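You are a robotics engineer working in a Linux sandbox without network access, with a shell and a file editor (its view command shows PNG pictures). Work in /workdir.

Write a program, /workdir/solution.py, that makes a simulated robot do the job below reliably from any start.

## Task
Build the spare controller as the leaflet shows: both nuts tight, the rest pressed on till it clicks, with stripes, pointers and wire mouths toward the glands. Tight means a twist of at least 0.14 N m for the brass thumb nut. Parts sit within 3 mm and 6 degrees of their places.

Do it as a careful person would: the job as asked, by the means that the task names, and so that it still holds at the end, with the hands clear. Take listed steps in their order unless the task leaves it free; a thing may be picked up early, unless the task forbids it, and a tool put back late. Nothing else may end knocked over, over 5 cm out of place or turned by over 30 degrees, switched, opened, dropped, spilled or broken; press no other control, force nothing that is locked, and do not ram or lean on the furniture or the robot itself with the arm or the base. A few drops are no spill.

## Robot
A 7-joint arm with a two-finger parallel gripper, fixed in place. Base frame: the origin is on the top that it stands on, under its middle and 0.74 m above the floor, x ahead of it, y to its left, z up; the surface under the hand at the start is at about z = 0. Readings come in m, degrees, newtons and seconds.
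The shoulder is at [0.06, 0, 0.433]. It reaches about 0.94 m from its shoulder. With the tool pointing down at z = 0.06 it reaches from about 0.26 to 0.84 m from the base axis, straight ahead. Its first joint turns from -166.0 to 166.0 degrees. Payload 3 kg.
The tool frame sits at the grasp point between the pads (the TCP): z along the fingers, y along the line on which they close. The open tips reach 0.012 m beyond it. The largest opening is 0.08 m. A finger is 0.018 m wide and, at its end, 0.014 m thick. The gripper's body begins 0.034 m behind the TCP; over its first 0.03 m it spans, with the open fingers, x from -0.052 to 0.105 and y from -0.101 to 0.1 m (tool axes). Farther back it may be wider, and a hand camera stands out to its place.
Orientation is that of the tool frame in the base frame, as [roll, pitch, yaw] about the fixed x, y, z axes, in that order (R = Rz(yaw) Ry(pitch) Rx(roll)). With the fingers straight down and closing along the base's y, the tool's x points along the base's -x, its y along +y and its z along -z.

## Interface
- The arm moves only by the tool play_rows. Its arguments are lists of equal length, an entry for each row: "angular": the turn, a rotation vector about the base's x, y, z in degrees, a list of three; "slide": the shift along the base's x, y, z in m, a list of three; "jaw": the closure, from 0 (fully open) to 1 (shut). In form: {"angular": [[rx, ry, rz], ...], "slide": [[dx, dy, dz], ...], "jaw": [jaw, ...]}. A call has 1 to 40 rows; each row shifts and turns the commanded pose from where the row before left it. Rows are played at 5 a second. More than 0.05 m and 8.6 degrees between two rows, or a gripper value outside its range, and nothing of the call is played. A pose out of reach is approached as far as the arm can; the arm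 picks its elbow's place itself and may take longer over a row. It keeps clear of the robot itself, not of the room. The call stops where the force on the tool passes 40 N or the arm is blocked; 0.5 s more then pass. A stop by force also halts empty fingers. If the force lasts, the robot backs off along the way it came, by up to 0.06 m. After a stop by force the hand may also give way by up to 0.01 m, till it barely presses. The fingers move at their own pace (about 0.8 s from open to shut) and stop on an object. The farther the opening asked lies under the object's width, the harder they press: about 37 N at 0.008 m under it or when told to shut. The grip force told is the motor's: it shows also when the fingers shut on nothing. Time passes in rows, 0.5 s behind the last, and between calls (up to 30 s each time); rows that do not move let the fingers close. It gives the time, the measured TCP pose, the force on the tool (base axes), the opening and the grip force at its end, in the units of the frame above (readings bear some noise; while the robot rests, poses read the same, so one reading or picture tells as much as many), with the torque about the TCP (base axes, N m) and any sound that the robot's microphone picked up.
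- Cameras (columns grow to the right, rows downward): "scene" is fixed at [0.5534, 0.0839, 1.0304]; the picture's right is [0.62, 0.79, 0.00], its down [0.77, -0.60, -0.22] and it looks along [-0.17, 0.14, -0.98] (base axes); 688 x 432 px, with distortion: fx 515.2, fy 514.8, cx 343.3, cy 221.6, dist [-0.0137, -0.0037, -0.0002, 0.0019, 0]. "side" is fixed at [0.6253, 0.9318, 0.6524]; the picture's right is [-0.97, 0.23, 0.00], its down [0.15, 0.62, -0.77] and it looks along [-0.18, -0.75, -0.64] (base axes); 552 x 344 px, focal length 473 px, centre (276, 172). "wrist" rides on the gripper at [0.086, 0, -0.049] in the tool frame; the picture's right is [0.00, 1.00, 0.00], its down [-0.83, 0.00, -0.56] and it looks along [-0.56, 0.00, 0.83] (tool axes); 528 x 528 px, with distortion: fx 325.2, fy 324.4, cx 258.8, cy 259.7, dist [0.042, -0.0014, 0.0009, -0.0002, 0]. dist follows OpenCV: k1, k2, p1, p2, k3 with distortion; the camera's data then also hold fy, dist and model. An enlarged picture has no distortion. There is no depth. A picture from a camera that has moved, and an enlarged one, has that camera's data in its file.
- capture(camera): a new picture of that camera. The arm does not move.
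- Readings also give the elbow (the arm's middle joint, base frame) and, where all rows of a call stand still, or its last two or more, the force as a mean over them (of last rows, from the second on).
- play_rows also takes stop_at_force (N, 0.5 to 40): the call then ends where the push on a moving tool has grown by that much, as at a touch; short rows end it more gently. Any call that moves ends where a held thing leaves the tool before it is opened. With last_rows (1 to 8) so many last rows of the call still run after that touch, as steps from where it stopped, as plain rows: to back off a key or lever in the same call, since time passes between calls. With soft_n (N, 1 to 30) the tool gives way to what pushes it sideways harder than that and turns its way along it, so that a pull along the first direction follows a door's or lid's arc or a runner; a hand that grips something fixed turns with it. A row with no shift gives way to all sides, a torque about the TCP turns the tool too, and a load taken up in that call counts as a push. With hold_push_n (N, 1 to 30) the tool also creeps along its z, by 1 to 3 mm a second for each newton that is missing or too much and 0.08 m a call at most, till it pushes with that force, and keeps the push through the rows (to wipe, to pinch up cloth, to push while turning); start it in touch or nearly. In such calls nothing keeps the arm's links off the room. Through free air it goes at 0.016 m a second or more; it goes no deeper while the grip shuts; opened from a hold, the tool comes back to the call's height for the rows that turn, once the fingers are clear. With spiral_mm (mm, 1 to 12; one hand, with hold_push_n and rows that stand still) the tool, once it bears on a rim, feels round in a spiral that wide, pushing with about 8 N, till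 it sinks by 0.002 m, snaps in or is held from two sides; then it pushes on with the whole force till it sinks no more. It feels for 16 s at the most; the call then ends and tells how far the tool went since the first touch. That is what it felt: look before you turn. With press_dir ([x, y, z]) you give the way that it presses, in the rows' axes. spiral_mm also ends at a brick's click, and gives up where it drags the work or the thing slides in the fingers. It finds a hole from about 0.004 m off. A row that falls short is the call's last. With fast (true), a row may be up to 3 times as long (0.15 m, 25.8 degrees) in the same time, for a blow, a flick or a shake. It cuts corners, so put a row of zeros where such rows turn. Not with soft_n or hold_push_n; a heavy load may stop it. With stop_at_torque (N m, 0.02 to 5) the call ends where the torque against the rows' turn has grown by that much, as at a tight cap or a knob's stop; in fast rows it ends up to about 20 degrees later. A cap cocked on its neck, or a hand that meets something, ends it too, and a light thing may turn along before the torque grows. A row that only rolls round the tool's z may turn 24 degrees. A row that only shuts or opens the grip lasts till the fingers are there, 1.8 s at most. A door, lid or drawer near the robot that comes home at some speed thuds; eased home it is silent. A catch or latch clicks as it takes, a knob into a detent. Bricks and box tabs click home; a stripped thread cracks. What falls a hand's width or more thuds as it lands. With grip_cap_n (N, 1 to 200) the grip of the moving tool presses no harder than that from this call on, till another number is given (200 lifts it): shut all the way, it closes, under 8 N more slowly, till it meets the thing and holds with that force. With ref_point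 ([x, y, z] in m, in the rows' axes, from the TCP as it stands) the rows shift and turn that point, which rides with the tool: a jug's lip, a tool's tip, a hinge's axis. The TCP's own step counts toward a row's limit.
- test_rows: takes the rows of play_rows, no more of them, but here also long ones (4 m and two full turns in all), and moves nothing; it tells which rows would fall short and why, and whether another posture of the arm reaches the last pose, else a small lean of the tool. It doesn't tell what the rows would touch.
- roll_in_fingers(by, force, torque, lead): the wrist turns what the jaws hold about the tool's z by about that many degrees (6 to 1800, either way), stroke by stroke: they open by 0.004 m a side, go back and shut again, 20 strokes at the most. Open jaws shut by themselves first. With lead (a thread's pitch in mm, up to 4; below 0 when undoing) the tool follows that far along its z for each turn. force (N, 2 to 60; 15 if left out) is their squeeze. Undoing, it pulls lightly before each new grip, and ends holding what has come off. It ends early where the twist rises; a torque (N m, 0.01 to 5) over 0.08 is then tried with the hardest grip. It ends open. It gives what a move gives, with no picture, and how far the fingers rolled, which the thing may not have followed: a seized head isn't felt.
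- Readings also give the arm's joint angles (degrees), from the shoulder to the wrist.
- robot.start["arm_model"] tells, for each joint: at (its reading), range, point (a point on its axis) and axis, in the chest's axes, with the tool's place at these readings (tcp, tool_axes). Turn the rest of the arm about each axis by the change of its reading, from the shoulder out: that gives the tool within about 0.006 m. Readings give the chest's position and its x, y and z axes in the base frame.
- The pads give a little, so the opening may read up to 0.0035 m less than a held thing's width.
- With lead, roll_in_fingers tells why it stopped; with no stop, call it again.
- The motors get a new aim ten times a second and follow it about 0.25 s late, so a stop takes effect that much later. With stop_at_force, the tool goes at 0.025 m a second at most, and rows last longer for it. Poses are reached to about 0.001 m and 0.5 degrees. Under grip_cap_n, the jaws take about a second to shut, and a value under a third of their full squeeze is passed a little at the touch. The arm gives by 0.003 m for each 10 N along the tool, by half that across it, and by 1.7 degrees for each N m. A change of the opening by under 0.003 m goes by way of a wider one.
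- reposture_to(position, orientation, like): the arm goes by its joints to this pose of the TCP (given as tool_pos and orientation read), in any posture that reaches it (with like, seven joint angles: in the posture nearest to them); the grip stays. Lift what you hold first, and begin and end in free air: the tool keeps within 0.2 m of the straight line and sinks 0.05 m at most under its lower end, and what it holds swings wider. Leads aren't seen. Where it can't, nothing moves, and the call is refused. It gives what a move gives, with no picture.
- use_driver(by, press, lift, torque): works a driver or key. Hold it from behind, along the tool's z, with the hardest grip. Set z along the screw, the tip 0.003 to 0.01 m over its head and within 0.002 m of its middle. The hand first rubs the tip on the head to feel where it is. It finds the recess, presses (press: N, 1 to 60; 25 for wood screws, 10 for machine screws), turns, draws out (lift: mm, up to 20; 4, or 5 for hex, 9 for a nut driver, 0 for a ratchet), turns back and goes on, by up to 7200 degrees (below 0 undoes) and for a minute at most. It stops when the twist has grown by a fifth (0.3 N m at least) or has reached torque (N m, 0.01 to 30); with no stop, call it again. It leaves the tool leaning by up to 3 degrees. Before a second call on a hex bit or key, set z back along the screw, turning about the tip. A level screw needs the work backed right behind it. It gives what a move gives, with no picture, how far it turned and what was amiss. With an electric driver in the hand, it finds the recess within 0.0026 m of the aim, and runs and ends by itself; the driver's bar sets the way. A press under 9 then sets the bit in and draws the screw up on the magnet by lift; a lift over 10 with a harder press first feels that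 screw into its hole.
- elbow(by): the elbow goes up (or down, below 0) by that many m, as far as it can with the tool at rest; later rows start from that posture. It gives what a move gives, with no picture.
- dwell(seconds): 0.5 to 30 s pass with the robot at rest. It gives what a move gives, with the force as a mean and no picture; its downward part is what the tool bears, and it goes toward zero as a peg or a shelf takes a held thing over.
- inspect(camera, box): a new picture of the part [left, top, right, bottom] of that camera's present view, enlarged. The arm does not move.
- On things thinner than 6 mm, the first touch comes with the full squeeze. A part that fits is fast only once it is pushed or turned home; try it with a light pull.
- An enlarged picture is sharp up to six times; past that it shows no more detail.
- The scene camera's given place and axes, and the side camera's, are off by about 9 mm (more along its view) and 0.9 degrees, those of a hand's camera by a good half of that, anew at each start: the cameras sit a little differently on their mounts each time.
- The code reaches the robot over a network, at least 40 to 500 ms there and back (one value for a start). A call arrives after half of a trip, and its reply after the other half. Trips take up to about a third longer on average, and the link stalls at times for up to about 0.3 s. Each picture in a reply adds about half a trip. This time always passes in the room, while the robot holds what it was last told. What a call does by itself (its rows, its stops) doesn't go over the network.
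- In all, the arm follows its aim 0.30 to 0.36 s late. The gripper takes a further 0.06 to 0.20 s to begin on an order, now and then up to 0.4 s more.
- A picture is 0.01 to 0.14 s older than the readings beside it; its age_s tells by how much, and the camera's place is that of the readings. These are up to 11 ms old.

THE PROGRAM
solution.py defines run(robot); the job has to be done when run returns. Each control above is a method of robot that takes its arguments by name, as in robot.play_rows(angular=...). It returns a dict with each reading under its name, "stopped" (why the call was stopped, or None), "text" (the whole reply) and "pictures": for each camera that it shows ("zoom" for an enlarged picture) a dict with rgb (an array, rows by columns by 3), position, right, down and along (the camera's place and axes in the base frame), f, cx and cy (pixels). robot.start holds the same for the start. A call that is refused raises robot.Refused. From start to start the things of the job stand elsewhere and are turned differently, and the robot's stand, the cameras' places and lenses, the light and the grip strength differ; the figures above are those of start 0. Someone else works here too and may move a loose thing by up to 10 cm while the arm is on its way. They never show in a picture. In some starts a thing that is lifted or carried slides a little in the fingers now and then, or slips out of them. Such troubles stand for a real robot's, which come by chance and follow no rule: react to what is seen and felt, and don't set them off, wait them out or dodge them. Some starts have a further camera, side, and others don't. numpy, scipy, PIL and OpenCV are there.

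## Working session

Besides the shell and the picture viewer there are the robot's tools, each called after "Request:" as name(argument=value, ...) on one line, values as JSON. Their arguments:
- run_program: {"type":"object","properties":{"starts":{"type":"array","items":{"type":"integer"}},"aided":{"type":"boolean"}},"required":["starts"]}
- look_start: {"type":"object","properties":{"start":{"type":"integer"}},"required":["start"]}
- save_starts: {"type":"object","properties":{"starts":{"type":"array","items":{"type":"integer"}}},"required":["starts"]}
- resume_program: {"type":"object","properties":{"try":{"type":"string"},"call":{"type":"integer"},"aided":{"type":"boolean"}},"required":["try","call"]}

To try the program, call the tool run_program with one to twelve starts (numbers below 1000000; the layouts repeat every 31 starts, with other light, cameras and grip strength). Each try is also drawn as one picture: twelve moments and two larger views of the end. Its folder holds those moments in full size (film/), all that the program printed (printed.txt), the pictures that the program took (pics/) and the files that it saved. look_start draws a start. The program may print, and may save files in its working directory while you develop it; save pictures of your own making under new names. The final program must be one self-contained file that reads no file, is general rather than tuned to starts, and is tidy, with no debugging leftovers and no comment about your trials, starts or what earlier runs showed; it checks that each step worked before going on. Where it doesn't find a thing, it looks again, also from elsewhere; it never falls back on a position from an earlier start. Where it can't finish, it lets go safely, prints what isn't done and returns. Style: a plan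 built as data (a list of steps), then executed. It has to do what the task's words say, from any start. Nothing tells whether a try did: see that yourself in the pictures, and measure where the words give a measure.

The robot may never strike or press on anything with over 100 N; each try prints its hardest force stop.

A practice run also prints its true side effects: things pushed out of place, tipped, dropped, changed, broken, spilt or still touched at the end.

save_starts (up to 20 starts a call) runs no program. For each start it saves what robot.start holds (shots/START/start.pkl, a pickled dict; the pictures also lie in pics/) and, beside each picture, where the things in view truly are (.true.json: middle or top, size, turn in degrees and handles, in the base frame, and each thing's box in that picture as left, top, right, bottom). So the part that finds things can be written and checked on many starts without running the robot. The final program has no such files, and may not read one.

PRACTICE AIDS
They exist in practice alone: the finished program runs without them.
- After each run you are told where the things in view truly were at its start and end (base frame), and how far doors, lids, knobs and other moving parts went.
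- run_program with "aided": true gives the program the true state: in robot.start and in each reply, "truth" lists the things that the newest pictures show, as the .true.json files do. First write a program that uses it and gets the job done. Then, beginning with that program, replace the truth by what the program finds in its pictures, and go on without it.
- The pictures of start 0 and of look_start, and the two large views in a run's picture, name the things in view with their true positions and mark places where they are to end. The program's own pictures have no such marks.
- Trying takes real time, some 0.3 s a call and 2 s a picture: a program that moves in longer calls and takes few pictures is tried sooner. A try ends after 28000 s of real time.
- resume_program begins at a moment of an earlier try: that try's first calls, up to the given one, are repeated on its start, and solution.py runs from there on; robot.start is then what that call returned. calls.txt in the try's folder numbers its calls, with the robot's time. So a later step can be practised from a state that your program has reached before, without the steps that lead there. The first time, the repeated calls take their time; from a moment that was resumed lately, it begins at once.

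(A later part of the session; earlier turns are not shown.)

View /tmp/p.png

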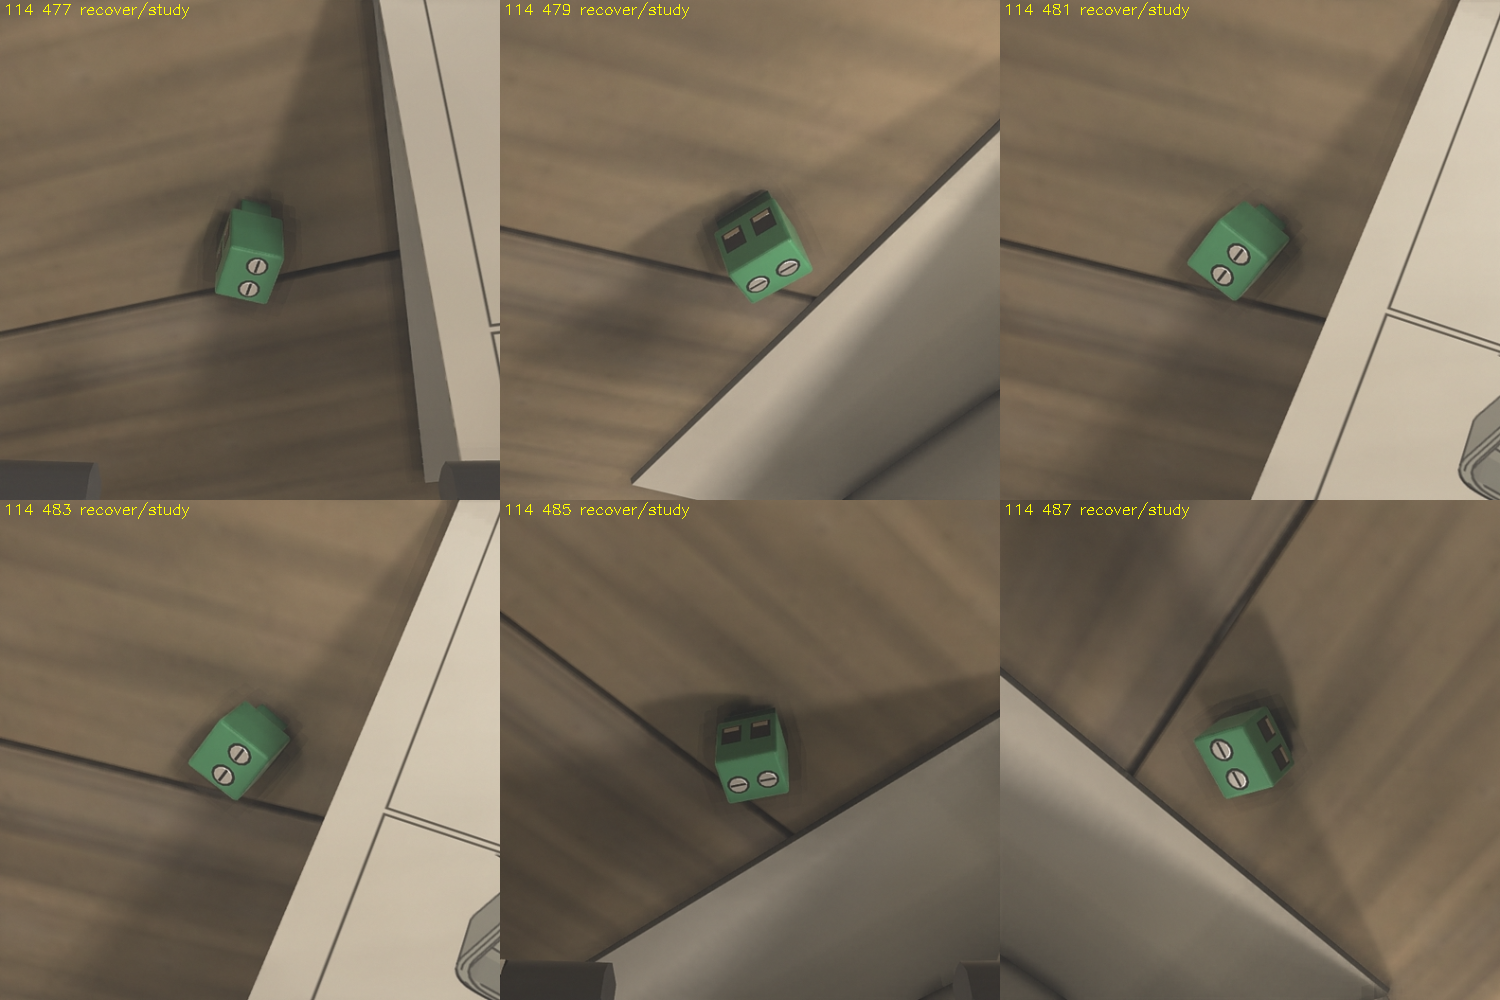

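```bash
cd /workdir; cat src/09_grasps.py
```

```text
# ---------------------------------------------------------------- holds and the choice of grasps

HOVER = 60  # how far above its goal the hand begins to come down
PAD = np.float32([(x, 0, z) for x in np.linspace(-9, 9, 13) for z in np.linspace(-5.3, TIP, 13)])
PAD_DEPTHS = np.min([9 - np.abs(PAD[:, 0]), TIP - PAD[:, 2], PAD[:, 2] + 5.3], 0)


def above(tool, by=HOVER):
    return shift(0, 0, by) @ tool


def slants(cosines):
    return np.degrees(np.arccos(np.clip(cosines, -1, 1)))


class Hold:
    """How a thing sits in the fingers: its pose in the tool's frame, or a batch of such poses.

    lean is its turn about the closing line from upright, with its foot away from the camera;
    bite is how far the pads reach over it, and pivot the middle of where they touch.
    A hold that is given its width is a rough one: it will only do for setting the thing down."""

    def __init__(self, kind, pose, width=None):
        self.kind, self.pose, self.rough = kind, pose, width is not None
        middle, size = kind.handle
        self.width = width if self.rough else np.where(np.abs(pose[..., 1, 0]) > 0.7, size[0], size[1])[()]
        self.lean = np.degrees(np.arctan2(pose[..., 0, 2], -pose[..., 2, 2]))
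        pad = carried(shift(-middle) @ inverse(pose), PAD)
        touching = (np.abs(pad) <= ((1.5, 1.5, size[2] / 2) if kind.is_round else size / 2)).all(-1)
        shares = touching / np.maximum(touching.sum(-1, keepdims=True, dtype=np.float32), 1)
        self.bite, self.pivot = (touching * PAD_DEPTHS).max(-1), shares @ PAD
        spread = np.sqrt(np.maximum(0, shares @ (PAD ** 2).sum(1) - (self.pivot ** 2).sum(-1)))
        aside = np.linalg.norm((shares[..., None] * pad[..., :2]).sum(-2), axis=-1)
        self.weakness = 0.4 * np.maximum(0, 7 - self.bite) + 0.4 * np.maximum(0, 4.5 - spread) + aside / 3

    def swivelled(self, by):
        """The hold once the thing has turned by that much about the pivot."""
        turns = np.broadcast_to(np.eye(4), (*np.shape(by), 4, 4)).copy()
        turns[..., :3, :3] = Rotation.from_rotvec(np.multiply.outer(by, Y), degrees=True).as_matrix()
        turns[..., :3, 3] = self.pivot - (turns[..., :3, :3] @ self.pivot[..., None])[..., 0]
        return Hold(self.kind, turns @ self.pose)

    def swivel_cost(self, tilt):
        """What it costs that the pins' tips lie only little under the pivot with the hand at that tilt."""
        lever = ((self.pivot[..., None, :] - carried(self.pose, self.kind.pins)) @ pointing_down(0, tilt)[2, :3]).min(-1)
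        return np.where(lever > 3, 0.7 * np.maximum(0, 8 - lever), np.inf)


def sunk(terrain, tools, openings, margin):
    """How far the hand, that far open, is too low at each pose to keep that margin from everything."""
    depths = terrain.sunk(tools, PALM_POINTS, 7)
    for side in (-1, 1):
        fingers = tools.copy()
        fingers[:, :3, 3] += side * tools[:, :3, 1] * np.reshape(openings, (-1, 1)) / 2
        depths = np.maximum(depths, terrain.sunk(fingers, FINGER_POINTS * (1, side, 1), margin))
    return depths


def ways_round(kind, seats):
    """All poses in which a thing of that kind can take these seats."""
    return np.array([seat @ turn(Z * spin) for seat in seats for spin in range(0, 360, kind.alike or 90)]).reshape(-1, 4, 4)


class Planner:
    """Chooses grasps and what follows them by costs; an infinite cost means that it can't be done."""

    GAPS = ((6, 2, 0), (4, 1, 1), (2.3, 0, 3))  # from each pad to the thing, the margin from others, the cost
    ROUGH_GAPS = ((11, 1, 0.5), (6, 1, 0), (2.5, 0, 2))
    REACHES = np.array([shift(aside, 0, down) @ turn(Y * tilt) @ shift(0, 0, -3.5) for tilt in (-30, -15, 0, 15, 30, 45)
                        for aside in range(-15, 16, 3) for down in range(-18, 7, 3)])
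    ROUGH_REACHES = np.array([turn(Z * side) @ shift(aside, 0, 0) @ pointing_down(0, tilt) for side in range(0, 360, 10)
                              for tilt in (-30, -15, 0, 15, 30, 42) for aside in (-8, -4, 0, 4, 8)])
    TOUCHES = np.array([pointing_down(side, tilt) @ shift(9 * np.sign(tilt), 0, -TIP)
                        for side in range(0, 360, 15) for tilt in (-30, -15, 0, 15, 25, 35, 45)])
    WALL_SPOTS = np.array([flat(*spot) for spot in (
        (72, -WALL, -90), (-73, -WALL, -90), *((x, WALL, 90) for x in (-70, -35, 0, 35, 70)),
        *((96 * side, y, 90 - 90 * side) for side in (-1, 1) for y in (-40, 0, 40)))])
    TILTS = np.arange(-30, 46, 3)
    SWIVEL, HOLDER, TABLE, ROUGH = 2, 5, 12, 6  # the costs of these detours

    def __init__(self, scene):
        self.scene = scene
        self.failed, self.vain = [], []  # the tool's poses where something failed, and holds that led to no seat

    def strain(self, tools, costs):
        """The costs with the arm's strain at these poses and above them, and their nearness to unknown things and to failures."""
        costs, possible = costs.copy(), np.flatnonzero(costs < np.inf)
        for failed in self.failed:
            alike = (np.abs(tools[:, :3, 1] @ failed[:3, 1]) > 0.95) & (tools[:, :3, 2] @ failed[:3, 2] > 0.95)
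            costs += 5 * (alike & (np.linalg.norm(tools[:, :3, 3] - failed[:3, 3], axis=1) < 15))
        if len(possible):
            coarse = np.round(tools[possible, :3] * (30, 30, 30, 0.1)).reshape(-1, 12)
            _, first, group = np.unique(coarse, axis=0, return_index=True, return_inverse=True)
            some = tools[possible[first]]
            (low, one), (high, other) = map(self.scene.arm.kinematics.solve, (some, above(some)))
            strains = np.where(np.abs(low - high).max(1) < 60, one + other, np.inf) / 2
            strains += np.minimum(sunk(Terrain([], self.scene.bench.heights), some, 30, 2), 60) / 3
            costs[possible] += strains[group.ravel()]
        return costs

    def distrust(self, kind, poses):
        """For each pose of a thing in the fingers: a cost for each time that it was held much like that in vain."""
        return 4 * sum((poses * hold.pose)[:, :3, :3].sum((1, 2)) > 2.7 for hold in self.vain if hold.kind is kind)

    def farness(self, tools):
        return np.array([np.dot(gap(tool, self.scene.arm.pose), (1 / 400, 1 / 200)) for tool in tools])

    def handiest(self, tools, costs):
        return tools[(self.strain(tools, costs) + self.farness(tools)).argmin()]

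    def grasp_costs(self, tools, costs):
        return self.strain(tools, costs + slants(-tools[:, 2, 2]) / 20)

    def grasps(self, thing):
        """Tool poses from which the pads can close squarely on a thing, with the gap beside each pad and the costs."""
        kind, middle, tools = thing.kind, apply(thing.pose, thing.kind.handle[0]), [np.zeros((0, 4, 4))]
        for azimuth in range(0, 360, 10 if kind.is_round else 90):
            closing = (thing.pose @ turn(Z * azimuth))[:3, 0]
            if abs(closing[2]) < 0.45:
                frame, ahead = shift(middle), unit(np.cross(Z, closing))
                frame[:3, :3] = np.c_[ahead, closing, np.cross(ahead, closing)]
                hold = Hold(kind, inverse(frame @ self.REACHES) @ thing.pose)
                tools.append(frame @ self.REACHES[(hold.bite > 2) & (hold.weakness < hold.weakness.min() + 2.5)])
        tools = np.concatenate(tools)
        terrain, found = self.scene.terrain(*[thing] * (kind in PARTS)), []
        widths = Hold(kind, inverse(tools) @ thing.pose).width
        closed, up = sunk(terrain, tools, widths + 2.5, 0), unit(Z - tools[:, :3, 1] * tools[:, 2, 1:2])
        left = closed < 20
        for spare, margin, cost in self.GAPS:
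            raised = tools[left]
            lifts = np.maximum(closed[left], sunk(terrain, raised, widths[left] + 2 * spare, margin))
            raised[:, :3, 3] += up[left] * (lifts / up[left, 2])[:, None]
            found.append((raised, np.full(len(raised), spare), np.full(len(raised), cost)))
            left[left] = lifts > closed[left] + 0.5
        tools, spares, costs = map(np.concatenate, zip(*found))
        hold = Hold(kind, inverse(tools) @ thing.pose)
        costs = self.grasp_costs(tools, np.where(hold.bite > 2, costs + hold.weakness, np.inf))
        order = np.argsort(costs)[:np.isfinite(costs).sum()]
        keep = order[np.sort(np.unique(np.round(tools[order, :3] * (20, 20, 20, 0.6)), axis=0, return_index=True)[1])[:1000]]
        return tools[keep], spares[keep], costs[keep]

    def rough_grasp(self, thing):
        """The best grasp from any side, for a part in a tight place; it may turn as the fingers close."""
        kind, skin = thing.kind, thing.kind.shape.skin(2.5).points
        body = np.r_[skin, kind.shape.edges.points[::3]]
        body = apply(thing.pose, body[body[:, 2] > -0.1])

        def spans(tools, depth):
            """From where to where the body lies between the pads, less that much of their tips."""
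            across, along, down = carried(inverse(tools), body).transpose(2, 0, 1)
            between = (np.abs(across) < 8.5) & (down < TIP - depth)
            return np.where(between, along, 99).min(1), np.where(between, along, -99).max(1)

        tools = shift(thing.centre) @ self.ROUGH_REACHES
        low, high = spans(tools, -99)
        tools[:, :3, 3] += tools[:, :3, 1] * ((low + high) / 2)[:, None]
        widths, terrain, found = high - low, self.scene.terrain(), []
        closed = sunk(self.scene.terrain(thing), tools, widths, 0)
        along = np.abs(tools[:, :3, 1] @ thing.pose[:3, :3])
        askew = slants(np.maximum(along[:, 2], np.hypot(*along[:, :2].T) if kind.is_round else along[:, :2].max(1)))
        for spare, margin, cost in self.ROUGH_GAPS:
            raised = tools.copy()
            raised[:, 2, 3] += np.maximum(closed, sunk(terrain, tools, widths + 2 * spare, margin))
            full = np.ptp(spans(raised, -99), axis=0) - 1.0
            bite = sum(-np.subtract(*spans(raised, depth)) > full for depth in range(1, 8))
            aside = np.abs(carried(inverse(raised), [thing.centre])[:, 0, 0])
            costs = np.where((bite >= 3) & (aside < 11), cost + 0.8 * (7 - bite) + aside / 3 + askew / 8, np.inf)
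            found.append((raised, np.full(len(tools), spare), costs))
        tools, spares, costs = map(np.concatenate, zip(*found))
        costs = self.grasp_costs(tools, costs)
        possible = costs < np.inf
        poses = inverse(tools[possible]) @ thing.pose
        costs[possible] += self.restings(kind, poses).min(-1) + self.distrust(kind, poses)
        best = costs.argmin()
        hold = Hold(kind, inverse(tools[best]) @ thing.pose, widths[best % len(widths)])
        return SimpleNamespace(thing=thing, cost=costs[best] + self.ROUGH, hold=hold, spare=spares[best])

    def seatings(self, hold, seats, terrain):
        """The cost of bringing a held thing to each of these poses, for each hold of a batch."""
        tools = (seats @ inverse(hold.pose).reshape(-1, 1, 4, 4)).reshape(-1, 4, 4)
        lean, width, weakness = (np.repeat(one, len(seats)) for one in (hold.lean, hold.width, hold.weakness))
        costs, upright = np.full(len(tools), np.inf), (np.abs(lean) < 33) & (not hold.rough)
        lack = sunk(terrain, tools[upright], width[upright] + 4, 0)
        tight = np.minimum(sunk(terrain, tools[upright], width[upright] + 6, 3), 4) / 4
        costs[upright] = np.where(lack < 3.5, lack + tight, np.inf)
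        return self.strain(tools, costs + np.abs(lean) / 10 + weakness).reshape(np.size(hold.lean), len(seats))

    def sockets(self, kind):
        """The poses in which a part can be parked in its holder."""
        holder, places = HOLDERS.get(kind, (None, ()))
        sockets = [thing.pose @ shift(x, 0, 14) for thing in self.scene.of(holder) for x in places]
        free = [socket for socket in sockets
                if all(np.linalg.norm(part.centre - apply(socket, kind.centre)) > 24 for part in self.scene.of(*PARTS))]
        return np.array([socket @ turn(Z * spin) for socket in free for spin in (0, 180)]).reshape(-1, 4, 4)

    def restings(self, kind, poses):
        """For each pose of a thing in the fingers: the cost of setting it on the table with the hand at each tilt."""
        x, y, z = np.moveaxis(np.array([pointing_down(0, tilt)[2] for tilt in self.TILTS]) @ poses, -1, 0)[:3]
        flank = np.hypot(x, y) if kind.is_round else np.maximum(np.abs(x), np.abs(y))
        faces = (np.inf, 0, 14) if kind in HOLDERS else (0, 6, 20) if len(kind.pins) else (0, 16, 32)  # up, flank, down
        falls = slants(np.stack([z, flank, -z], -1))
        return (falls / 5 + np.maximum(0, falls - 35) / 2 + faces).min(-1) + np.abs(self.TILTS) / 30

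    def choices(self, hold, seats, *without):
        """For each hold of a batch: the costs of each seat, each socket in a holder, the table and a swivel."""
        board, table = self.scene.terrain(*without, ground=POST + SOCKET), self.scene.terrain(*without)
        detour, sockets = bool(len(seats)), self.sockets(hold.kind)

        def standings(one):
            return self.seatings(one, seats, board), self.seatings(one, sockets, table) + detour * self.HOLDER

        swivels, lean = np.full((np.size(hold.lean), 1), np.inf), np.ravel(hold.lean)
        leaning = (lean > 8) & (lean < 108)
        if detour and len(hold.kind.pins) and leaning.any() and not hold.rough:
            before = Hold(hold.kind, hold.pose.reshape(-1, 4, 4)[leaning])
            after = before.swivelled(before.lean)
            later = np.hstack([*standings(after), self.restings(hold.kind, after.pose) + self.TABLE]).min(1)
            swivels[leaning, 0] = self.SWIVEL + before.swivel_cost(45) + later
        restings = self.restings(hold.kind, hold.pose).reshape(-1, len(self.TILTS))
        return (*standings(hold), restings + detour * self.TABLE, swivels)

    def grasp_for(self, thing, seats):
        """The best grasp for taking a thing to one of the seats, or just away."""
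        tools, spares, costs = self.grasps(thing)
        grasp, detour = SimpleNamespace(thing=thing, cost=np.inf), bool(len(seats)) * self.TABLE
        if len(tools):
            poses = inverse(tools) @ thing.pose
            costs += np.hstack(self.choices(Hold(thing.kind, poses), seats, thing)).min(1) + self.distrust(thing.kind, poses)
            best = costs.argmin()
            grasp = SimpleNamespace(thing=thing, cost=costs[best], hold=Hold(thing.kind, poses[best]), spare=spares[best])
        if thing.kind in PARTS and grasp.cost > self.ROUGH + detour:
            rough = self.rough_grasp(thing)
            rough.cost += detour
            grasp = min(grasp, rough, key=lambda one: one.cost)
        return grasp

    def swivel_path(self, hold):
        """Tool poses that turn a loosely held part upright with its pins against the case's wall, or None."""
        scene, turned, paths, costs = self.scene, np.linspace(0, hold.lean + 6, 19), [], []
        poses, terrain, others = hold.swivelled(turned).pose, scene.terrain(), scene.terrain(scene.case)
        for slant in (45, 55, 65, 75):  # the part's lean against the room at the first touch
            tilts = np.clip(hold.lean - turned, 0, np.clip(hold.lean - slant, 0, 45))
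            tools = np.array([pointing_down(0, tilt) for tilt in tilts])
            pins, depths = carried(tools @ poses, hold.kind.pins), 5 + np.maximum(0, hold.lean - turned - tilts) / 13
            cost = hold.swivel_cost(tilts[0]) + (slant - 45) / 20
            tools[:, 0, 3], tools[:, 2, 3] = -1 - pins[..., 0].min(1), RIM - depths - pins[..., 2].max(1)
            steps = np.r_[0, :19, 18]
            tools = tools[steps]
            tools[[0, -1], 0, 3] += 5
            for path in scene.case.pose @ self.WALL_SPOTS[:, None] @ tools:
                lacks = np.maximum(sunk(terrain, path, hold.width, 1), others.sunk(path @ poses[steps], hold.kind.shape.corners, 4))
                lifts = np.minimum(lacks, depths[steps] - 4.5)
                path[:, 2, 3] += lifts
                paths.append(path)
                costs.append(cost + lacks.max() if (lacks - lifts).max() < 2.5 else np.inf)
        stages = np.array(paths)[:, ::10].reshape(-1, 4, 4)
        costs = self.strain(stages, np.repeat(costs, 3)).reshape(-1, 3).mean(1)
        joints = scene.arm.kinematics.solve(stages)[0].reshape(-1, 3, 7)
        costs += np.where(np.ptp(joints, axis=1).max(1) < 90, np.abs(joints[:, 0] - scene.arm.joints).max(1) / 200, np.inf)
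        return paths[costs.argmin()] if costs.min() < np.inf else None

    def drag_path(self, part):
        """The tool's first and last pose for drawing a part into the open under the shut fingers, or None."""
        terrain, skin, stages = self.scene.terrain(part), apply(part.pose, part.kind.shape.skin(2.5).points), range(0, 29, 7)
        way = min(ring(0 * Z, 2, 24), key=lambda way: sum(terrain.under(skin + by * way, by // 2).mean() for by in stages))
        top = skin[skin[:, 2] > skin[:, 2].max() - 1].mean(0)
        spots = np.r_[[top], ring(top, 8), ring(top, 16)]
        tools = np.concatenate([shift(spot) @ self.TOUCHES for spot in spots])
        lacks = np.max([sunk(terrain, shift(by * way) @ tools, 0, 2) for by in stages], 0)
        asides = np.linalg.norm(spots - top, axis=1).repeat(len(self.TOUCHES))
        costs = self.grasp_costs(tools, np.where(lacks < 1, asides / 3, np.inf))
        return (tools[costs.argmin()], shift(stages[-1] * way) @ tools[costs.argmin()]) if costs.min() < np.inf else None

    def stroke(self, spot):
        """The pose at a spot from which the open hand can roll farthest clockwise, and how far that is."""
        tools = np.array([shift(spot) @ pointing_down(side) for side in range(0, 360, 24)])
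        joints, strains = self.scene.arm.kinematics.solve(tools)
        room = sunk(self.scene.terrain(*self.scene.of(NUT)), tools, 30, 0) < 1
        usable = room & (strains < np.inf) & (joints[:, 6] > self.scene.arm.kinematics.low[6] + 19)
        runs = [list(run) for good, run in itertools.groupby(np.argsort(joints[:, 6]), lambda n: usable[n]) if good]
        longest = max(runs, key=len, default=())
        if len(longest) < 3:
            raise Unreachable("the hand has no room to turn the nut")
        return tools[longest[0]], 24 * (len(longest) - 1)

    def next_move(self, hold, seats, swivels):
        """What is best done with a load that has been swivelled so often: the way's name and the tool's poses."""
        seating, parking, resting, swivelling = (costs.ravel() for costs in self.choices(hold, seats))
        least = min(costs.min(initial=np.inf) for costs in (seating, parking, resting))
        path = self.swivel_path(hold) if swivelling[0] + 2.5 * swivels < least else None
        if path is not None:
            return "swivel", path
        for way, places, costs in (("seat", seats, seating), ("holder", self.sockets(hold.kind), parking)):
            if costs.min(initial=np.inf) == least:
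                tools = places @ inverse(hold.pose)
                return way, tools[[(costs + self.farness(tools)).argmin()]]
        return "table", [self.scene.arm.pose]

    def resting_place(self, hold):
        """The tool's pose for setting a held thing down on a clear piece of the table."""
        scene, bench, costs = self.scene, self.scene.bench, self.restings(hold.kind, hold.pose)
        terrain = scene.terrain()
        free = bench.bare & bench.top & (terrain.under(bench.places, 0) < 1)
        room = bench.STEP * cv2.distanceTransform(np.uint8(free), cv2.DIST_L2, 5) - hold.kind.shape.radius
        merits = np.minimum(room, 70) - np.abs(np.hypot(*bench.places[..., :2].transpose(2, 0, 1)) - 520) / 8
        merits -= np.linalg.norm(bench.places - scene.case.centre, axis=2) / 15 + 8 * scene.chance.random(room.shape)
        spots = bench.places.reshape(-1, 3)[np.argsort(20 * np.maximum(0, 10 - room) - merits, axis=None)[:200:25]]
        tilts = np.argsort(costs)[:8]
        ways = np.array([pointing_down(side, self.TILTS[tilt]) for tilt in tilts for side in range(0, 360, 30)])
        points = carried(ways @ hold.pose, hold.kind.shape.corners)
        ways[:, :3, 3] = -np.c_[points[..., :2].mean(1), points[..., 2].min(1)]
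        tools = np.concatenate([shift(spot) @ ways for spot in spots])
        lack = sunk(terrain, tools, hold.width + 10, 2)
        tools[:, 2, 3] += lack
        whims = 3 * scene.chance.random(12) * any(vain.kind is hold.kind for vain in self.vain)  # to get out of a rut
        return self.handiest(tools, lack + np.tile(np.add.outer(costs[tilts], whims).ravel(), len(spots)))
```

```bash
cd /workdir; cat src/02_models.py src/04_world.py src/05_kinematics.py
```

```text
# ---------------------------------------------------------------- the things of the job
# Case and board share a frame: x along the long side, the glands toward -y.
# A part's origin is where it bears on its seat, with z up and its marked side toward -y.

FRONT = turn(X * 90)  # stands an outline up, facing -y
PIN = 7.4  # the length of pins, blades and plug feet
FLOOR, RIM, WALL = 8.0, 25.5, 65.0  # the case's inner level, its height, and half its depth
POST = 16.0  # the board's level in the case
STUDS = ((-72, 36), (72, -14))
SOCKET = 10.0  # the sockets' level on the board
WAY = 7.62  # the plugs' pitch


def pair(x, y, apart, width, depth, z, paint):
    return [mark(oblong(x + side * apart, y, width, depth), z, paint) for side in (-1, 1)]


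def pins(apart, width, depth, paint):
    return [block(side * apart, 0, width, depth, -PIN, 0, paint) for side in (-1, 1)]


def case_solids():
    outer, inner = oblong(0, 0, 191.7, 129.8, 9.2), oblong(0, 0, 185.2, 123.2, 6.7)
    solids = [Solid([outer[k - 1], outer[k], inner[k], inner[k - 1]], 3, RIM, "pale") for k in range(len(outer))]
    solids.append(Solid(inner, 3, FLOOR, "pale"))
    for x, y in STUDS + ((-72, -42), (72, -42), (72, 42), (0, 36), (0, -36), (40, 0), (-40, 0)):
        solids.append(post(x, y, 11, FLOOR, POST - 0.2, "pale", 16, taper=0.8))
    solids += [post(x, y, 5, POST - 1, 30.5, "steel", 12) for x, y in STUDS]
    for side in (-1, 1):
        solids += [block(105 * side, 0, 22, 43.4, 0, 4.3, "pale"), post(107.4 * side, 0, 8.7, 4, 9, "steel", 12)]
    return solids + [post(x, 13.7, 19, WALL - 1, WALL + 18.5, "black", 12, place=FRONT) for x in (-50, -12, 32)]


def board_solids():
    solids = [block(0, 0, 166, 104, 0, 2, "blue")]
    for x, y in STUDS:
        solids += [mark(circle(x, y, 13.5), 2, "steel"), mark(circle(x, y, 6.6), 2.02, "any")]
    for x in (-36, -4):
        solids += [block(x, 32.7, 22, 17.6, 2, SOCKET, "black"), mark(oblong(x, 25.3, 8.1, 2.7), SOCKET, "white")]
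        solids += pair(x, 33, 5, 4.9, 4.9, SOCKET, "black")
    solids += [block(-52, -2.2, 25, 18.5, 2, SOCKET, "black")] + pair(-52, -2, 6, 8.7, 4.1, SOCKET, "black")
    solids += [block(38, -0.1, 30.6, 11.2, 2, SOCKET, "black")] + pair(38, 0, 8, 10.8, 4.2, SOCKET, "black")
    for x, ways in ((-50, 2), (-12, 3), (32, 4)):
        solids.append(block(x, -36, ways * WAY + 3.2, 13, 2, SOCKET, "green"))
        solids.append(mark(oblong(x, -36, ways * WAY - 0.6, 9.2), SOCKET, "any"))
    for x in (34, 66):
        solids += [block(x, 34, 12, 12, 2, 9.7, "blue"), post(x, 34, 5, 9.7, 20, "steel", 12)]
    return solids + [block(5 * fin, 1, 2, 18, 2, 26, "steel") for fin in range(-3, 4)]


def short_holder_solids():
    solids = [block(0, 0, 156, 48, 0, 5, "grey", bevel=1)]
    for x in (-55, 0):
        solids += [block(x, 0, 27, 22, 5, 14, "grey")] + pair(x, 0, 5, 4.2, 4.2, 14, "any")
    return solids + [block(55, 0, 30, 23, 5, 14, "grey")] + pair(55, 0, 6, 8.2, 3.5, 14, "any")


def long_holder_solids():
    solids = [block(0, 0, 204, 48, 0, 5, "grey", bevel=1), block(-78, 0, 35, 16, 5, 14, "grey")]
    for x, ways in ((-25.75, 2), (22.5, 3), (78.5, 4)):
        solids += [block(x, 0, ways * WAY + 7.1, 17, 5, 14, "grey"), mark(oblong(x, 0, ways * WAY + 0.9, 10), 14, "any")]
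    return solids + pair(-78, 0, 8, 10, 3.4, 14, "any")


def capacitor_solids():
    around = np.radians(np.linspace(-116, -64, 4))
    arc = np.c_[np.cos(around), np.sin(around)]
    stripe = Solid(np.r_[11.2 * arc, 9.2 * arc[[-1, 0]]], 0.9, 34.1, "white", bevel=0.3)
    body = post(0, 0, 21.8, 0, 34, "black", bevel=1, place=turn(Z * 7.5))
    return [body, stripe, mark(circle(0, 0, 17.2), 34, "steel")] + pins(5, 2, 2, "steel")


def plug_solids(ways):
    solids = [block(0, 0, ways * WAY + 0.7, 14, 0, 17, "green", bevel=0.6),
              block(0, 0, ways * WAY - 1.2, 8, -PIN, 0, "green")]
    for x in (np.arange(ways) - (ways - 1) / 2) * WAY:
        solids += [mark(circle(x, 0.7, 5.4, 16), 17, "steel"), mark(oblong(x, 7.3, 5.1, 5.1), 7, "black", FRONT)]
    return solids


class Kind:
    """A sort of thing: its shape and chief paint, and for a part the size of its body.

    alike is the least turn about z after which it looks the same, bulk what the hand keeps clear of,
    handle the middle and size of what the pads bear on, and entry how far it goes into or onto its seat."""

    def __init__(self, name, solids, paint, size=None, alike=360, is_round=False, spacing=0.8, bulk=None,
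                 handle=None, entry=PIN):
        self.name, self.paint, self.size, self.alike, self.is_round = name, paint, size, alike, is_round
        self.shape, self.bulk, self.entry = Shape(solids, spacing), bulk or solids, entry
        self.centre = Z * size[2] / 2 if size else self.shape.middle
        self.handle = np.array(handle or (self.centre, size or 3 * [0]), float)
        self.pins = self.shape.corners[self.shape.corners[:, 2] < -1]


CASE = Kind("case", case_solids(), "pale", spacing=2.0, bulk=case_solids()  # its corners are given a wide berth
            + [block(0, 63.3 * side, 191.7, 3.2, 3, RIM, "any") for side in (-1, 1)]
            + [block(94.2 * side, 0, 3.2, 129.8, 3, RIM, "any") for side in (-1, 1)])
CASE_BLOCK = Shape([Solid(oblong(0, 0, 191.7, 129.8, 9.2), 3, RIM, "not wood"), block(0, 0, 232, 43.4, 0, 4.3, "not wood")]
                   + [post(x, 13.7, 19, WALL - 1, WALL + 17, "not wood", 8, place=FRONT) for x in (-50, -12, 32)])
BOARD = Kind("circuit board", board_solids(), "blue", spacing=1.5, handle=((0, 1, 14), (32, 18, 24)), entry=14.5)
SHORT_HOLDER = Kind("short holder", short_holder_solids(), "grey", spacing=1.5)
LONG_HOLDER = Kind("long holder", long_holder_solids(), "grey", spacing=1.5)
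LEAFLET = Kind("leaflet", [block(0, 151, 422, 302, -1, 0, "not wood", place=turn(X * 61))], "not wood", spacing=5.0,
               bulk=[block(0, 100 + 0.277 * z, 426, 200 - 0.554 * z, 0, z + 7, "any") for z in range(0, 264, 7)]
               + [block(0, 680, 3000, 1000, 0, 1000, "any")])  # with the wall behind it
PLATE = Kind("robot's plate", [block(-26, 42.5, 346, 345, 68, 102, "not wood"), post(0, 0, 270, 0, 68, "not wood", 16)], "not wood")

CAPACITOR = Kind("capacitor", capacitor_solids(), "black", (22, 22, 34), is_round=True)
RELAY = Kind("relay", [block(0, 0, 24, 18, 0, 25, "orange", bevel=0.7)] + pins(6, 6, 1.4, "brass"),
             "orange", (24, 18, 25), alike=180)
FUSE = Kind("fuse", [block(0, 0, 28, 8.2, 0, 18, "yellow", bevel=0.6), block(0, 0, 29.2, 9.2, 18, 21, "yellow", bevel=0.5)]
            + pins(8, 8, 1.4, "steel"), "yellow", (29.2, 9.2, 21), alike=180, handle=((0, 0, 19.5), (29.2, 9.2, 3)))
PLUGS = {ways: Kind(f"{ways}-way plug", plug_solids(ways), "green", (ways * WAY + 0.7, 14, 17)) for ways in (2, 3, 4)}
KNOB = Kind("knob", [post(0, 0, 16.2, 0, 15.3, "black"), post(0, 0, 14.4, 14, 16.8, "black"),
                     mark(oblong(0, -3.6, 1.5, 7.3), 16.8, "white"), mark(oblong(0, 8.5, 1.5, 15), 8.2, "white", FRONT)],
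            "black", (15.6, 15.6, 16.8), is_round=True, spacing=0.6, handle=((0, 0, 7.7), (16.2, 16.2, 15.3)), entry=9.5)
NUT = Kind("thumb nut", [post(0, 0, 11.7, 0, 9, "brass"), post(0, 0, 18.8, 9, 19, "brass", bevel=0.7),
                         mark(circle(0, 0, 5.9), 19, "black")],
           "brass", (19, 19, 19), alike=0, is_round=True, handle=((0, 0, 14), (18.8, 18.8, 10)), entry=12.5)
PARTS = {CAPACITOR: 2, RELAY: 1, FUSE: 1, PLUGS[2]: 1, PLUGS[3]: 1, PLUGS[4]: 1, KNOB: 2, NUT: 2}
FLAT_THINGS = {BOARD: 70, LONG_HOLDER: 40, SHORT_HOLDER: 40}  # with the width of a patch of their paint
HOLDERS = {CAPACITOR: (SHORT_HOLDER, (-55, 0)), RELAY: (SHORT_HOLDER, (55,)), FUSE: (LONG_HOLDER, (-78,))}


# ---------------------------------------------------------------- the hand and the room

TIP = 12.3  # how far the fingers reach beyond the TCP
SIDEWAYS = np.eye(4)[:, [1, 2, 0, 3]]  # draws an outline in y and z along x
FINGER = Shape([block(0, 7, 18, 14, -6, TIP, "any"),
                Solid([(0, -36), (26, -36), (26, -23), (14, -6), (0, -6)], -10.5, 10.5, "any", SIDEWAYS)], 4)
PALM = Shape([block(0, 0, 48, 202, -50, -34, "any"), block(0, 0, 64, 204, -110, -46, "any"),
              block(-42, 0, 24, 30, -86, -48, "any"), post(0, 0, 110, -240, -110, "any", 8),
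              Solid([(60, -72), (98, -47), (115, -70), (80, -100), (30, -100)][::-1], -25, 25, "any", FRONT)], 14)


def hull_points(shape):
    return np.r_[shape.corners, shape.edges.points, shape.skin(1.3 * shape.spacing).points]


FINGER_POINTS, PALM_POINTS = hull_points(FINGER), hull_points(PALM)


def finger_points(opening):
    one = FINGER_POINTS + Y * opening / 2
    return np.r_[one, one * (1, -1, 1)]


def carried(poses, points):
    """The points under each pose of a batch."""
    poses = np.asarray(poses, np.float32)
    return (poses[..., :3, :] @ np.float32(np.c_[points, np.ones(len(points))].T)).swapaxes(-1, -2)


def hand_points(opening):
    return np.r_[PALM_POINTS, finger_points(opening)]


class Terrain:
    """The heights of placed solids over the table, in cells of 1 mm."""

    CORNER, CELLS = (-400, -1100), (2200, 1550)

    def __init__(self, placed, ground=0):
        self.heights = np.zeros(self.CELLS, np.int16)  # in tenths of a mm
        outlines = [apply(pose, solid.corners) for solids, pose in placed for solid in solids]
        for corners in sorted(outlines, key=lambda corners: corners[:, 2].max()):
            hull = cv2.convexHull(np.round(16 * (corners[:, :2] - self.CORNER)).astype(np.int32))
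            cv2.fillConvexPoly(self.heights, hull, 10 * float(corners[:, 2].max()), shift=4)
        np.maximum(self.heights, 10 * np.int16(ground), out=self.heights)

    def under(self, points, margin):
        """The least heights at these places that keep that margin from everything."""
        columns, rows = (np.clip(points[..., k] - (self.CORNER[k] - 0.5), 0, self.CELLS[1 - k] - 1).astype(np.int32) for k in (0, 1))
        if not rows.size:
            return np.zeros(rows.shape)
        top, left = max(0, rows.min() - margin), max(0, columns.min() - margin)
        window = self.heights[top:rows.max() + margin + 1, left:columns.max() + margin + 1]
        form = cv2.getStructuringElement(cv2.MORPH_ELLIPSE if margin < 7 else cv2.MORPH_RECT, (2 * margin + 1,) * 2)
        heights = cv2.dilate(window, form).take((rows - top) * window.shape[1] + columns - left) * np.float32(0.1)
        return heights + np.where((heights > 0) | (margin >= 7), np.float32(margin), np.float32(0.8))

    def depth(self, points, margin):
        """How deep each set of points comes within that margin of anything; 0 if it stays clear."""
        return np.maximum(0, (self.under(points, margin) - points[..., 2]).max(-1))

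    def sunk(self, poses, points, margin):
        """That depth for the same points under each pose of a batch."""
        return np.concatenate([self.depth(carried(some, points), margin) for some in np.array_split(poses, 1 + len(poses) // 200)])


# ---------------------------------------------------------------- kinematics

def pose_of(reading):
    pose = shift(1000 * np.asarray(reading["tool_pos"]))
    pose[:3, :3] = Rotation.from_euler("xyz", reading["orientation"], degrees=True).as_matrix()
    return pose


def pointing_down(camera_side, tilt=0.0):
    """The tool with its camera toward that heading and raised by the tilt."""
    return turn(Z * camera_side) @ turn(X * 180) @ turn(Y * tilt)


class Kinematics:
    """The arm's joints and tool poses, for whole batches at a time."""

    SPARE = np.array([6, 6, 6, 4, 6, 9, 10])  # kept from the ends of each joint's range

    def __init__(self, start):
        model, chest = start["arm_model"], 1000 * np.asarray(start["chest position"])
        self.rest = np.asarray(model["at"], float)
        self.low, self.high = np.asarray(model["range"], float).T + [self.SPARE, -self.SPARE]
        self.points = np.c_[1000 * np.asarray(model["point"]) + chest, np.ones(7)]
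        self.axes = np.c_[unit(np.asarray(model["axis"], float)), np.zeros(7)]
        self.screws = np.zeros((7, 4, 4))  # how each joint's turn begins to move what lies beyond it
        for screw, point, axis in zip(self.screws, self.points[:, :3], self.axes[:, :3]):
            screw[:3] = np.c_[np.cross(np.eye(3), axis), np.cross(point, axis)]
        self.tool = shift(1000 * np.asarray(model["tcp"]) + chest)
        self.tool[:3, :3] = Rotation.from_matrix(np.transpose(model["tool_axes"])).as_matrix()

    def forward(self, joints):
        """The tool's poses, and a point on and the way of each joint's axis."""
        by = np.radians(joints - self.rest)[..., None, None]
        chain = np.eye(4) + np.sin(by) * self.screws + (1 - np.cos(by)) * (self.screws @ self.screws)
        for joint in range(1, 7):
            chain[:, joint] = chain[:, joint - 1] @ chain[:, joint]
        lines = chain @ np.stack([self.points, self.axes], 2)
        return chain[:, -1] @ self.tool, lines[..., :3, 0], lines[..., :3, 1]

    def follow(self, goals, joints, rounds=25):
        """Joints for the goals, found from those given, and whether each goal is reached."""
        goals, joints = np.asarray(goals), np.array(joints, float)
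        upright = np.array([0, 0, 0.05, 0, 0.015, 0, 0])
        for _ in range(rounds):
            tools, points, axes = self.forward(joints)
            turns = Rotation.from_matrix(goals[:, :3, :3] @ tools[:, :3, :3].transpose(0, 2, 1))
            errors = np.c_[goals[:, :3, 3] - tools[:, :3, 3], 5 * turns.as_rotvec(degrees=True)]
            slopes = np.concatenate([np.radians(np.cross(axes, tools[:, None, :3, 3] - points)), 5 * axes], 2)
            excess = joints - np.clip(joints, self.low, self.high)
            stiffness = upright ** 2 + 4.0 * (excess != 0) + 1e-3 + 2e-5 * (errors ** 2).sum(1, keepdims=True)
            normal = slopes @ slopes.transpose(0, 2, 1) + stiffness[:, None] * np.eye(7)
            pull = slopes @ errors[..., None] - (upright ** 2 * joints + 4.0 * excess)[..., None]
            step = np.linalg.solve(normal, pull)[..., 0]
            joints += step * np.minimum(1, 25 / np.abs(step).max(1, keepdims=True, initial=1e-9))
            if np.abs(step).max(initial=0) < 0.05:
                break
        return joints, (np.linalg.norm(errors, axis=1) < 1.0) & (np.abs(excess).max(1) < 2)

    def solve(self, goals):
        """A plain posture for each goal, and its strain (infinite if out of reach)."""
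        goals = np.asarray(goals)
        bearing = heading(goals[:, :3, 3].T)
        seeds = np.tile([0.0, 35, 0, 115, 0, 30, 0], (len(goals), 1))
        middle = (self.low[6] + self.high[6]) / 2
        seeds[:, 0] = bearing
        seeds[:, 6] = (bearing - heading(goals[:, :3, 0].T) - middle) % 360 - 180 + middle
        joints, reached = self.follow(goals, seeds)
        room = np.minimum(joints - self.low, self.high - joints)
        strain = np.maximum(0, 1 - room / 12).sum(1) + np.abs(joints[:, 2]) / 10 + np.abs(joints[:, 4]) / 90
        return joints, np.where(reached & (np.abs(joints[:, 2]) < 40), strain, np.inf)
```

```bash
cd /workdir; ls runs/033_start114 | head -20; ls shots/21 shots/21/pics; cat src/10_skills.py
```

```text
calls.txt
film
film.png
full.txt
log.pkl
pics
printed.txt
solution.py
states.pkl
shots/21:
pics
start.pkl

shots/21/pics:
000_scene.json
000_scene.png
000_scene.true.json
000_side.json
000_side.png
000_side.true.json
000_wrist.json
000_wrist.png
000_wrist.true.json


# ---------------------------------------------------------------- handling

def in_seat(kind, pose, seat):
    """Whether a thing at that pose is home in a seat. Pins set a part's turn, so it only has to be the right way round."""
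    x, y, z = apply(inverse(seat), pose[:3, 3])
    level = angle(pose[:3, 2], seat[:3, 2]) < 4.5
    return np.hypot(x, y) < 3.2 and abs(z) < 2.2 and level and unlikeness(kind, pose, seat) < (20 if len(kind.pins) else 5.5)


def on_stud(_, pose, seat):
    x, y, z = apply(inverse(seat), pose[:3, 3])
    return np.hypot(x, y) < 4 and z < 9 and angle(pose[:3, 2], seat[:3, 2]) < 12


class Fitter:
    """Takes things up, turns them and puts them in their places."""

    LIGHT, GENTLE, FIRM = 4, 15, 200  # limits of the grip: for a swivel, for a rough hold, and none
    PRESS, HARD_PRESS = 24, 32  # the forces with which a part is pressed home: in the fingers, and under their tips
    TIGHT, NUT_GRIP = 0.18, 30  # the twist for a nut in N m, and a grip that slips before the thread could suffer

    def __init__(self, robot):
        self.arm = Arm(robot)
        self.scene = Scene(self.arm)
        self.planner = Planner(self.scene)
        self.clicks = []  # the seats in which a part was heard to click home

    def clicked(self, seat):
        return any(gap(seat, other)[0] < 8 for other in self.clicks)

    def forget_click(self, place):
        self.clicks = [seat for seat in self.clicks if gap(seat, place)[0] > 8]

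    def go_over(self, tool):
        try:
            self.scene.go(above(tool))
        except Unreachable:
            self.planner.failed.append(tool)
            raise

    def come_down(self, tool, short):
        """From above, stop that far short of a pose and get exactly over it."""
        if self.arm.feel(above(tool, short), 5, 4) > 3:
            self.planner.failed.append(tool)
            raise Trouble("something is under the hand")
        self.arm.settle(above(tool, short))

    def close_on(self, thing, hold, spare):
        """Lower the open fingers round a thing and shut them; tell whether they hold it."""
        arm, tool = self.arm, thing.pose @ inverse(hold.pose)
        self.come_down(tool, 30)
        if arm.feel(tool, 4, 2) > 3:
            return False
        if arm.stopped:
            arm.rise(0.8)
        arm.grip(0, self.GENTLE if hold.rough else self.FIRM)
        square = -4 < arm.opening - hold.width < 2.5
        if not (square or thing.kind in PARTS and 5 < arm.opening < hold.width + 2 * spare - 1):
            arm.grip(hold.width + 2 * spare)
            return False
        pose = shift(apply(inverse(arm.pose), tool[:3, 3]) * (1, 0, 1)) @ hold.pose
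        arm.load = Hold(thing.kind, pose, None if square and not hold.rough else arm.opening)
        return True

    def pick(self, grasp):
        arm, scene, thing, hold = self.arm, self.scene, grasp.thing, grasp.hold
        self.go_over(thing.pose @ inverse(hold.pose))
        arm.grip(hold.width + 2 * grasp.spare)
        scene.confirm(thing)
        if not self.close_on(thing, hold, grasp.spare):
            self.planner.failed.append(thing.pose @ inverse(hold.pose))
            scene.lose(thing, "wasn't caught by the fingers")
        scene.things.remove(thing)
        self.forget_click(thing.pose)
        arm.rise(12, step=4)
        plate, outward = Terrain([(PLATE.bulk, np.eye(4))]), unit(thing.centre * (1, 1, 0))
        corners = apply(thing.pose, thing.kind.shape.corners)
        clear = next(by for by in itertools.count(0, 5) if plate.under(corners + by * outward, 6).max() < 50)
        if clear:  # it lies partly under the robot's plate
            arm.glide(above(arm.aim, 15), shift(clear * outward) @ above(arm.aim, 15), step=5, stop_at_force=5)
        arm.rise(HOVER - 12, step=12)

    def drag(self, part):
        """Draw a part out of a corner under the shut fingers; tell whether there was a way to try it."""
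        arm, path = self.arm, self.planner.drag_path(part)
        if path:
            self.go_over(path[0])
            self.scene.confirm(part)
            arm.grip(0, self.FIRM)
            self.come_down(path[0], 8)
            self.planner.failed.append(path[0])  # so that it isn't done over and over in one place
            if abs(arm.feel(above(path[0], -5), 3, 1) - 4) < 3.5:
                arm.glide(shift(path[1][:3, 3] - path[0][:3, 3]) @ arm.aim, step=2,
                          hold_push_n=4, press_dir=[0, 0, -1], stop_at_force=15)
                part.pose = shift(arm.pose[:3, 3] - path[0][:3, 3]) @ part.pose
            arm.aim = arm.pose
            arm.rise(HOVER, step=6)
            self.scene.restudy(part)
        return bool(path)

    def examine(self, sure=True):
        """Bring the hold up to date. It turns rough if it isn't square, or if it is neither seen nor sure."""
        arm, kind = self.arm, self.arm.load.kind
        pose, support = self.scene.measure_hold()
        hold = Hold(kind, pose if support > 0.18 else arm.load.pose)
        known = (sure or support > 0.18) and abs(arm.opening + 1 - hold.width) < 3.5
        arm.load = hold if known else Hold(kind, hold.pose, arm.opening)

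    def swivel(self, path):
        """Turn the load upright in a light grip by stroking its pins against the case's wall."""
        arm, lean = self.arm, self.arm.load.lean
        self.come_down(path[0], 0)
        arm.grip(0, self.LIGHT)
        jammed = not arm.glide(*path[1:], step=5, bend=5, stop_at_force=10) and "force" in arm.stopped
        arm.grip(0, self.FIRM)
        arm.load = arm.load.swivelled(0 if jammed else lean)
        arm.rise(HOVER, step=12)
        self.examine(sure=False)
        if jammed:  # that may have twisted it between the pads
            arm.load = Hold(arm.load.kind, arm.load.pose, arm.opening)
        if jammed or arm.load.lean > max(lean / 2, 20):
            self.planner.failed.append(path[0])

    def let_go(self, spare):
        """Open the fingers by that much on each side and lift the hand; the load is then a thing on its own."""
        arm = self.arm
        arm.relax()
        thing, width, arm.load = self.scene.add(arm.load.kind, arm.pose @ arm.load.pose), arm.load.width, None
        arm.grip(max(width, arm.opening) + 2 * spare)
        arm.rise(24, step=4)
        arm.rise(HOVER - 24, step=12)
        return thing

    def set_down(self):
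        """Put the load on a clear piece of the table."""
        arm, tool = self.arm, self.planner.resting_place(self.arm.load)
        self.go_over(tool)
        arm.feel(above(tool, 14 if arm.load.rough else 8), 4, 4)
        if not arm.stopped:
            arm.feel(above(tool, -6), 2.5, 1)
        self.scene.restudy(self.let_go(5))

    def enter(self, seat, within):
        """Lower the load into or onto its seat, feeling for the way in; tell whether it got that near."""
        arm, hold = self.arm, self.arm.load
        tool = seat @ inverse(hold.pose)
        self.come_down(tool, hold.kind.entry + 3)
        if arm.feel(above(tool, -1), 4, 1) > within:
            arm.play(arm.STILL.repeat(3, 0), hold_push_n=10, spiral_mm=4, press_dir=[0, 0, -1])
            arm.aim = arm.pose
        x, y, z = arm.pose[:3, 3] - tool[:3, 3]
        return -3 < z < within and np.hypot(x, y) < 4.5

    def press_in(self, seat):
        """Enter the load and press it down; tell whether it clicked or at least stayed firm in the fingers."""
        arm, hold = self.arm, self.arm.load
        arm.clicked, level = False, (seat @ inverse(hold.pose))[2, 3]
        self.forget_click(seat)
        entered = self.enter(seat, hold.kind.entry - 2)
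        if entered and not arm.clicked:
            arm.feel(above(arm.aim, level - 11 - arm.aim[2, 3]), self.PRESS, 1)
            arm.relax()
        self.clicks += [seat] * arm.clicked
        return arm.clicked or entered and arm.pose[2, 3] > level - 2

    def bring(self, seats, put):
        """Get the load into one of the seats by that means and return the seat, or else park it or set it down."""
        arm, scene, first = self.arm, self.scene, self.arm.load
        examined, holder, swivels, misses = False, None, 0, 0
        for _ in range(16):
            way, tools = self.planner.next_move(arm.load, seats, swivels)
            kind, place = arm.load.kind, tools[0] @ arm.load.pose
            if way == "table" or misses == 4:
                break
            if way == "holder" and not holder:
                holder = scene.of(HOLDERS[kind][0])[0]
                scene.restudy(holder)
            elif not (examined and max(gap(above(tools[0]), arm.pose)) < 10):
                self.go_over(tools[0])
                self.examine()
                examined = True
            elif way == "swivel":
                self.swivel(tools)
                examined, swivels = False, swivels + 1
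            elif way == "seat" and put(place):
                return place
            elif way == "holder" and self.enter(place, kind.entry - 3):
                return scene.restudy(self.let_go(4))
            else:
                arm.rise(30, step=6)
                if kind is CAPACITOR:  # with its stripe hidden, its spin is only roughly known
                    arm.load = Hold(kind, arm.load.pose @ turn(Z * (12, -24, 12, 0)[misses]))
                if misses > (kind is CAPACITOR):
                    self.planner.failed.append(tools[0])
                examined, misses = False, misses + 1
        self.planner.vain += [first] * bool(len(seats))
        return self.set_down()

    def fetch(self, things, seats=(), put=None):
        """Take up the handiest of these things and bring it to a seat, which is returned, or out of the way."""
        seats = ways_round(things[0].kind, seats)
        grasp = min((self.planner.grasp_for(thing, seats) for thing in things), key=lambda grasp: grasp.cost)
        if np.linalg.norm(grasp.thing.centre - self.scene.case.centre) > 350:
            self.scene.scout(grasp.thing.centre)
            grasp = self.planner.grasp_for(grasp.thing, seats)
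        misses = sum(np.linalg.norm(tool[:2, 3] - grasp.thing.centre[:2]) < 15 for tool in self.planner.failed)
        if grasp.thing.kind in PARTS and (grasp.cost == np.inf or misses % 4 == 3) and self.drag(grasp.thing):
            return None
        if grasp.cost == np.inf:
            self.scene.lose(grasp.thing, "leaves the fingers no room")
        self.pick(grasp)
        return self.bring(seats, put)

    def press_with_tips(self, part, seat):
        """Press a part home with the shut fingers."""
        arm, top = self.arm, apply(seat, Z * (part.kind.size[2] + TIP))
        tools = np.array([shift(top) @ pointing_down(side) for side in range(0, 360, 15)])
        terrain = self.scene.terrain(part)
        tool = self.planner.handiest(tools, sunk(terrain, tools, 0, 1) + sunk(terrain, tools, 0, 4) / 10)
        self.go_over(tool)
        arm.grip(0, self.FIRM)
        self.come_down(tool, part.kind.entry + 6)
        arm.clicked = False
        arm.feel(above(tool, -13), self.HARD_PRESS, 1)
        self.clicks += [seat] * arm.clicked
        arm.glide(above(tool), step=6)

    def screw(self, seat):
        """Run down the nut that sits on its stud, stroke by stroke; tell whether it got tight."""
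        arm, (tool, stroke), resisted = self.arm, self.planner.stroke(apply(seat, 23.5 * Z)), 0
        self.go_over(tool)
        arm.grip(30)
        self.come_down(tool, 0)
        for _ in range(3300 // stroke + 2):
            arm.roll(-stroke, 0, self.NUT_GRIP, stop_at_torque=self.TIGHT)
            if not 15 < arm.opening < 22:
                break
            resisted += "torque" in arm.stopped or arm.torque[2] > 0.16
            arm.roll((heading(tool[:3, 0]) - heading(arm.aim[:3, 0]) + 20) % 360 - 20, 30)
            if resisted == 2:
                break
        arm.grip(30)
        arm.rise(HOVER, step=8)
        return resisted == 2

    def sits(self, thing, seat, count=2):
        """Whether new views show a thing in its seat; a doubt is put to more views. A thing not near it is lost."""
        scene, kind, views = self.scene, thing.kind, []
        looks = scene.looks(apply(seat, kind.shape.middle), 250, 2 * kind.shape.radius + 30, slant=40)
        for _ in range(2):
            views += itertools.islice(looks, count)
            pose, seen = fit_seated(kind, seat, views, scene.around(thing.centre, but=thing))
            if seen and in_seat(kind, pose, seat):
                break
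        if not seen:
            scene.lose(thing, "isn't in its place")
        thing.pose = pose
        return in_seat(kind, pose, seat)
```

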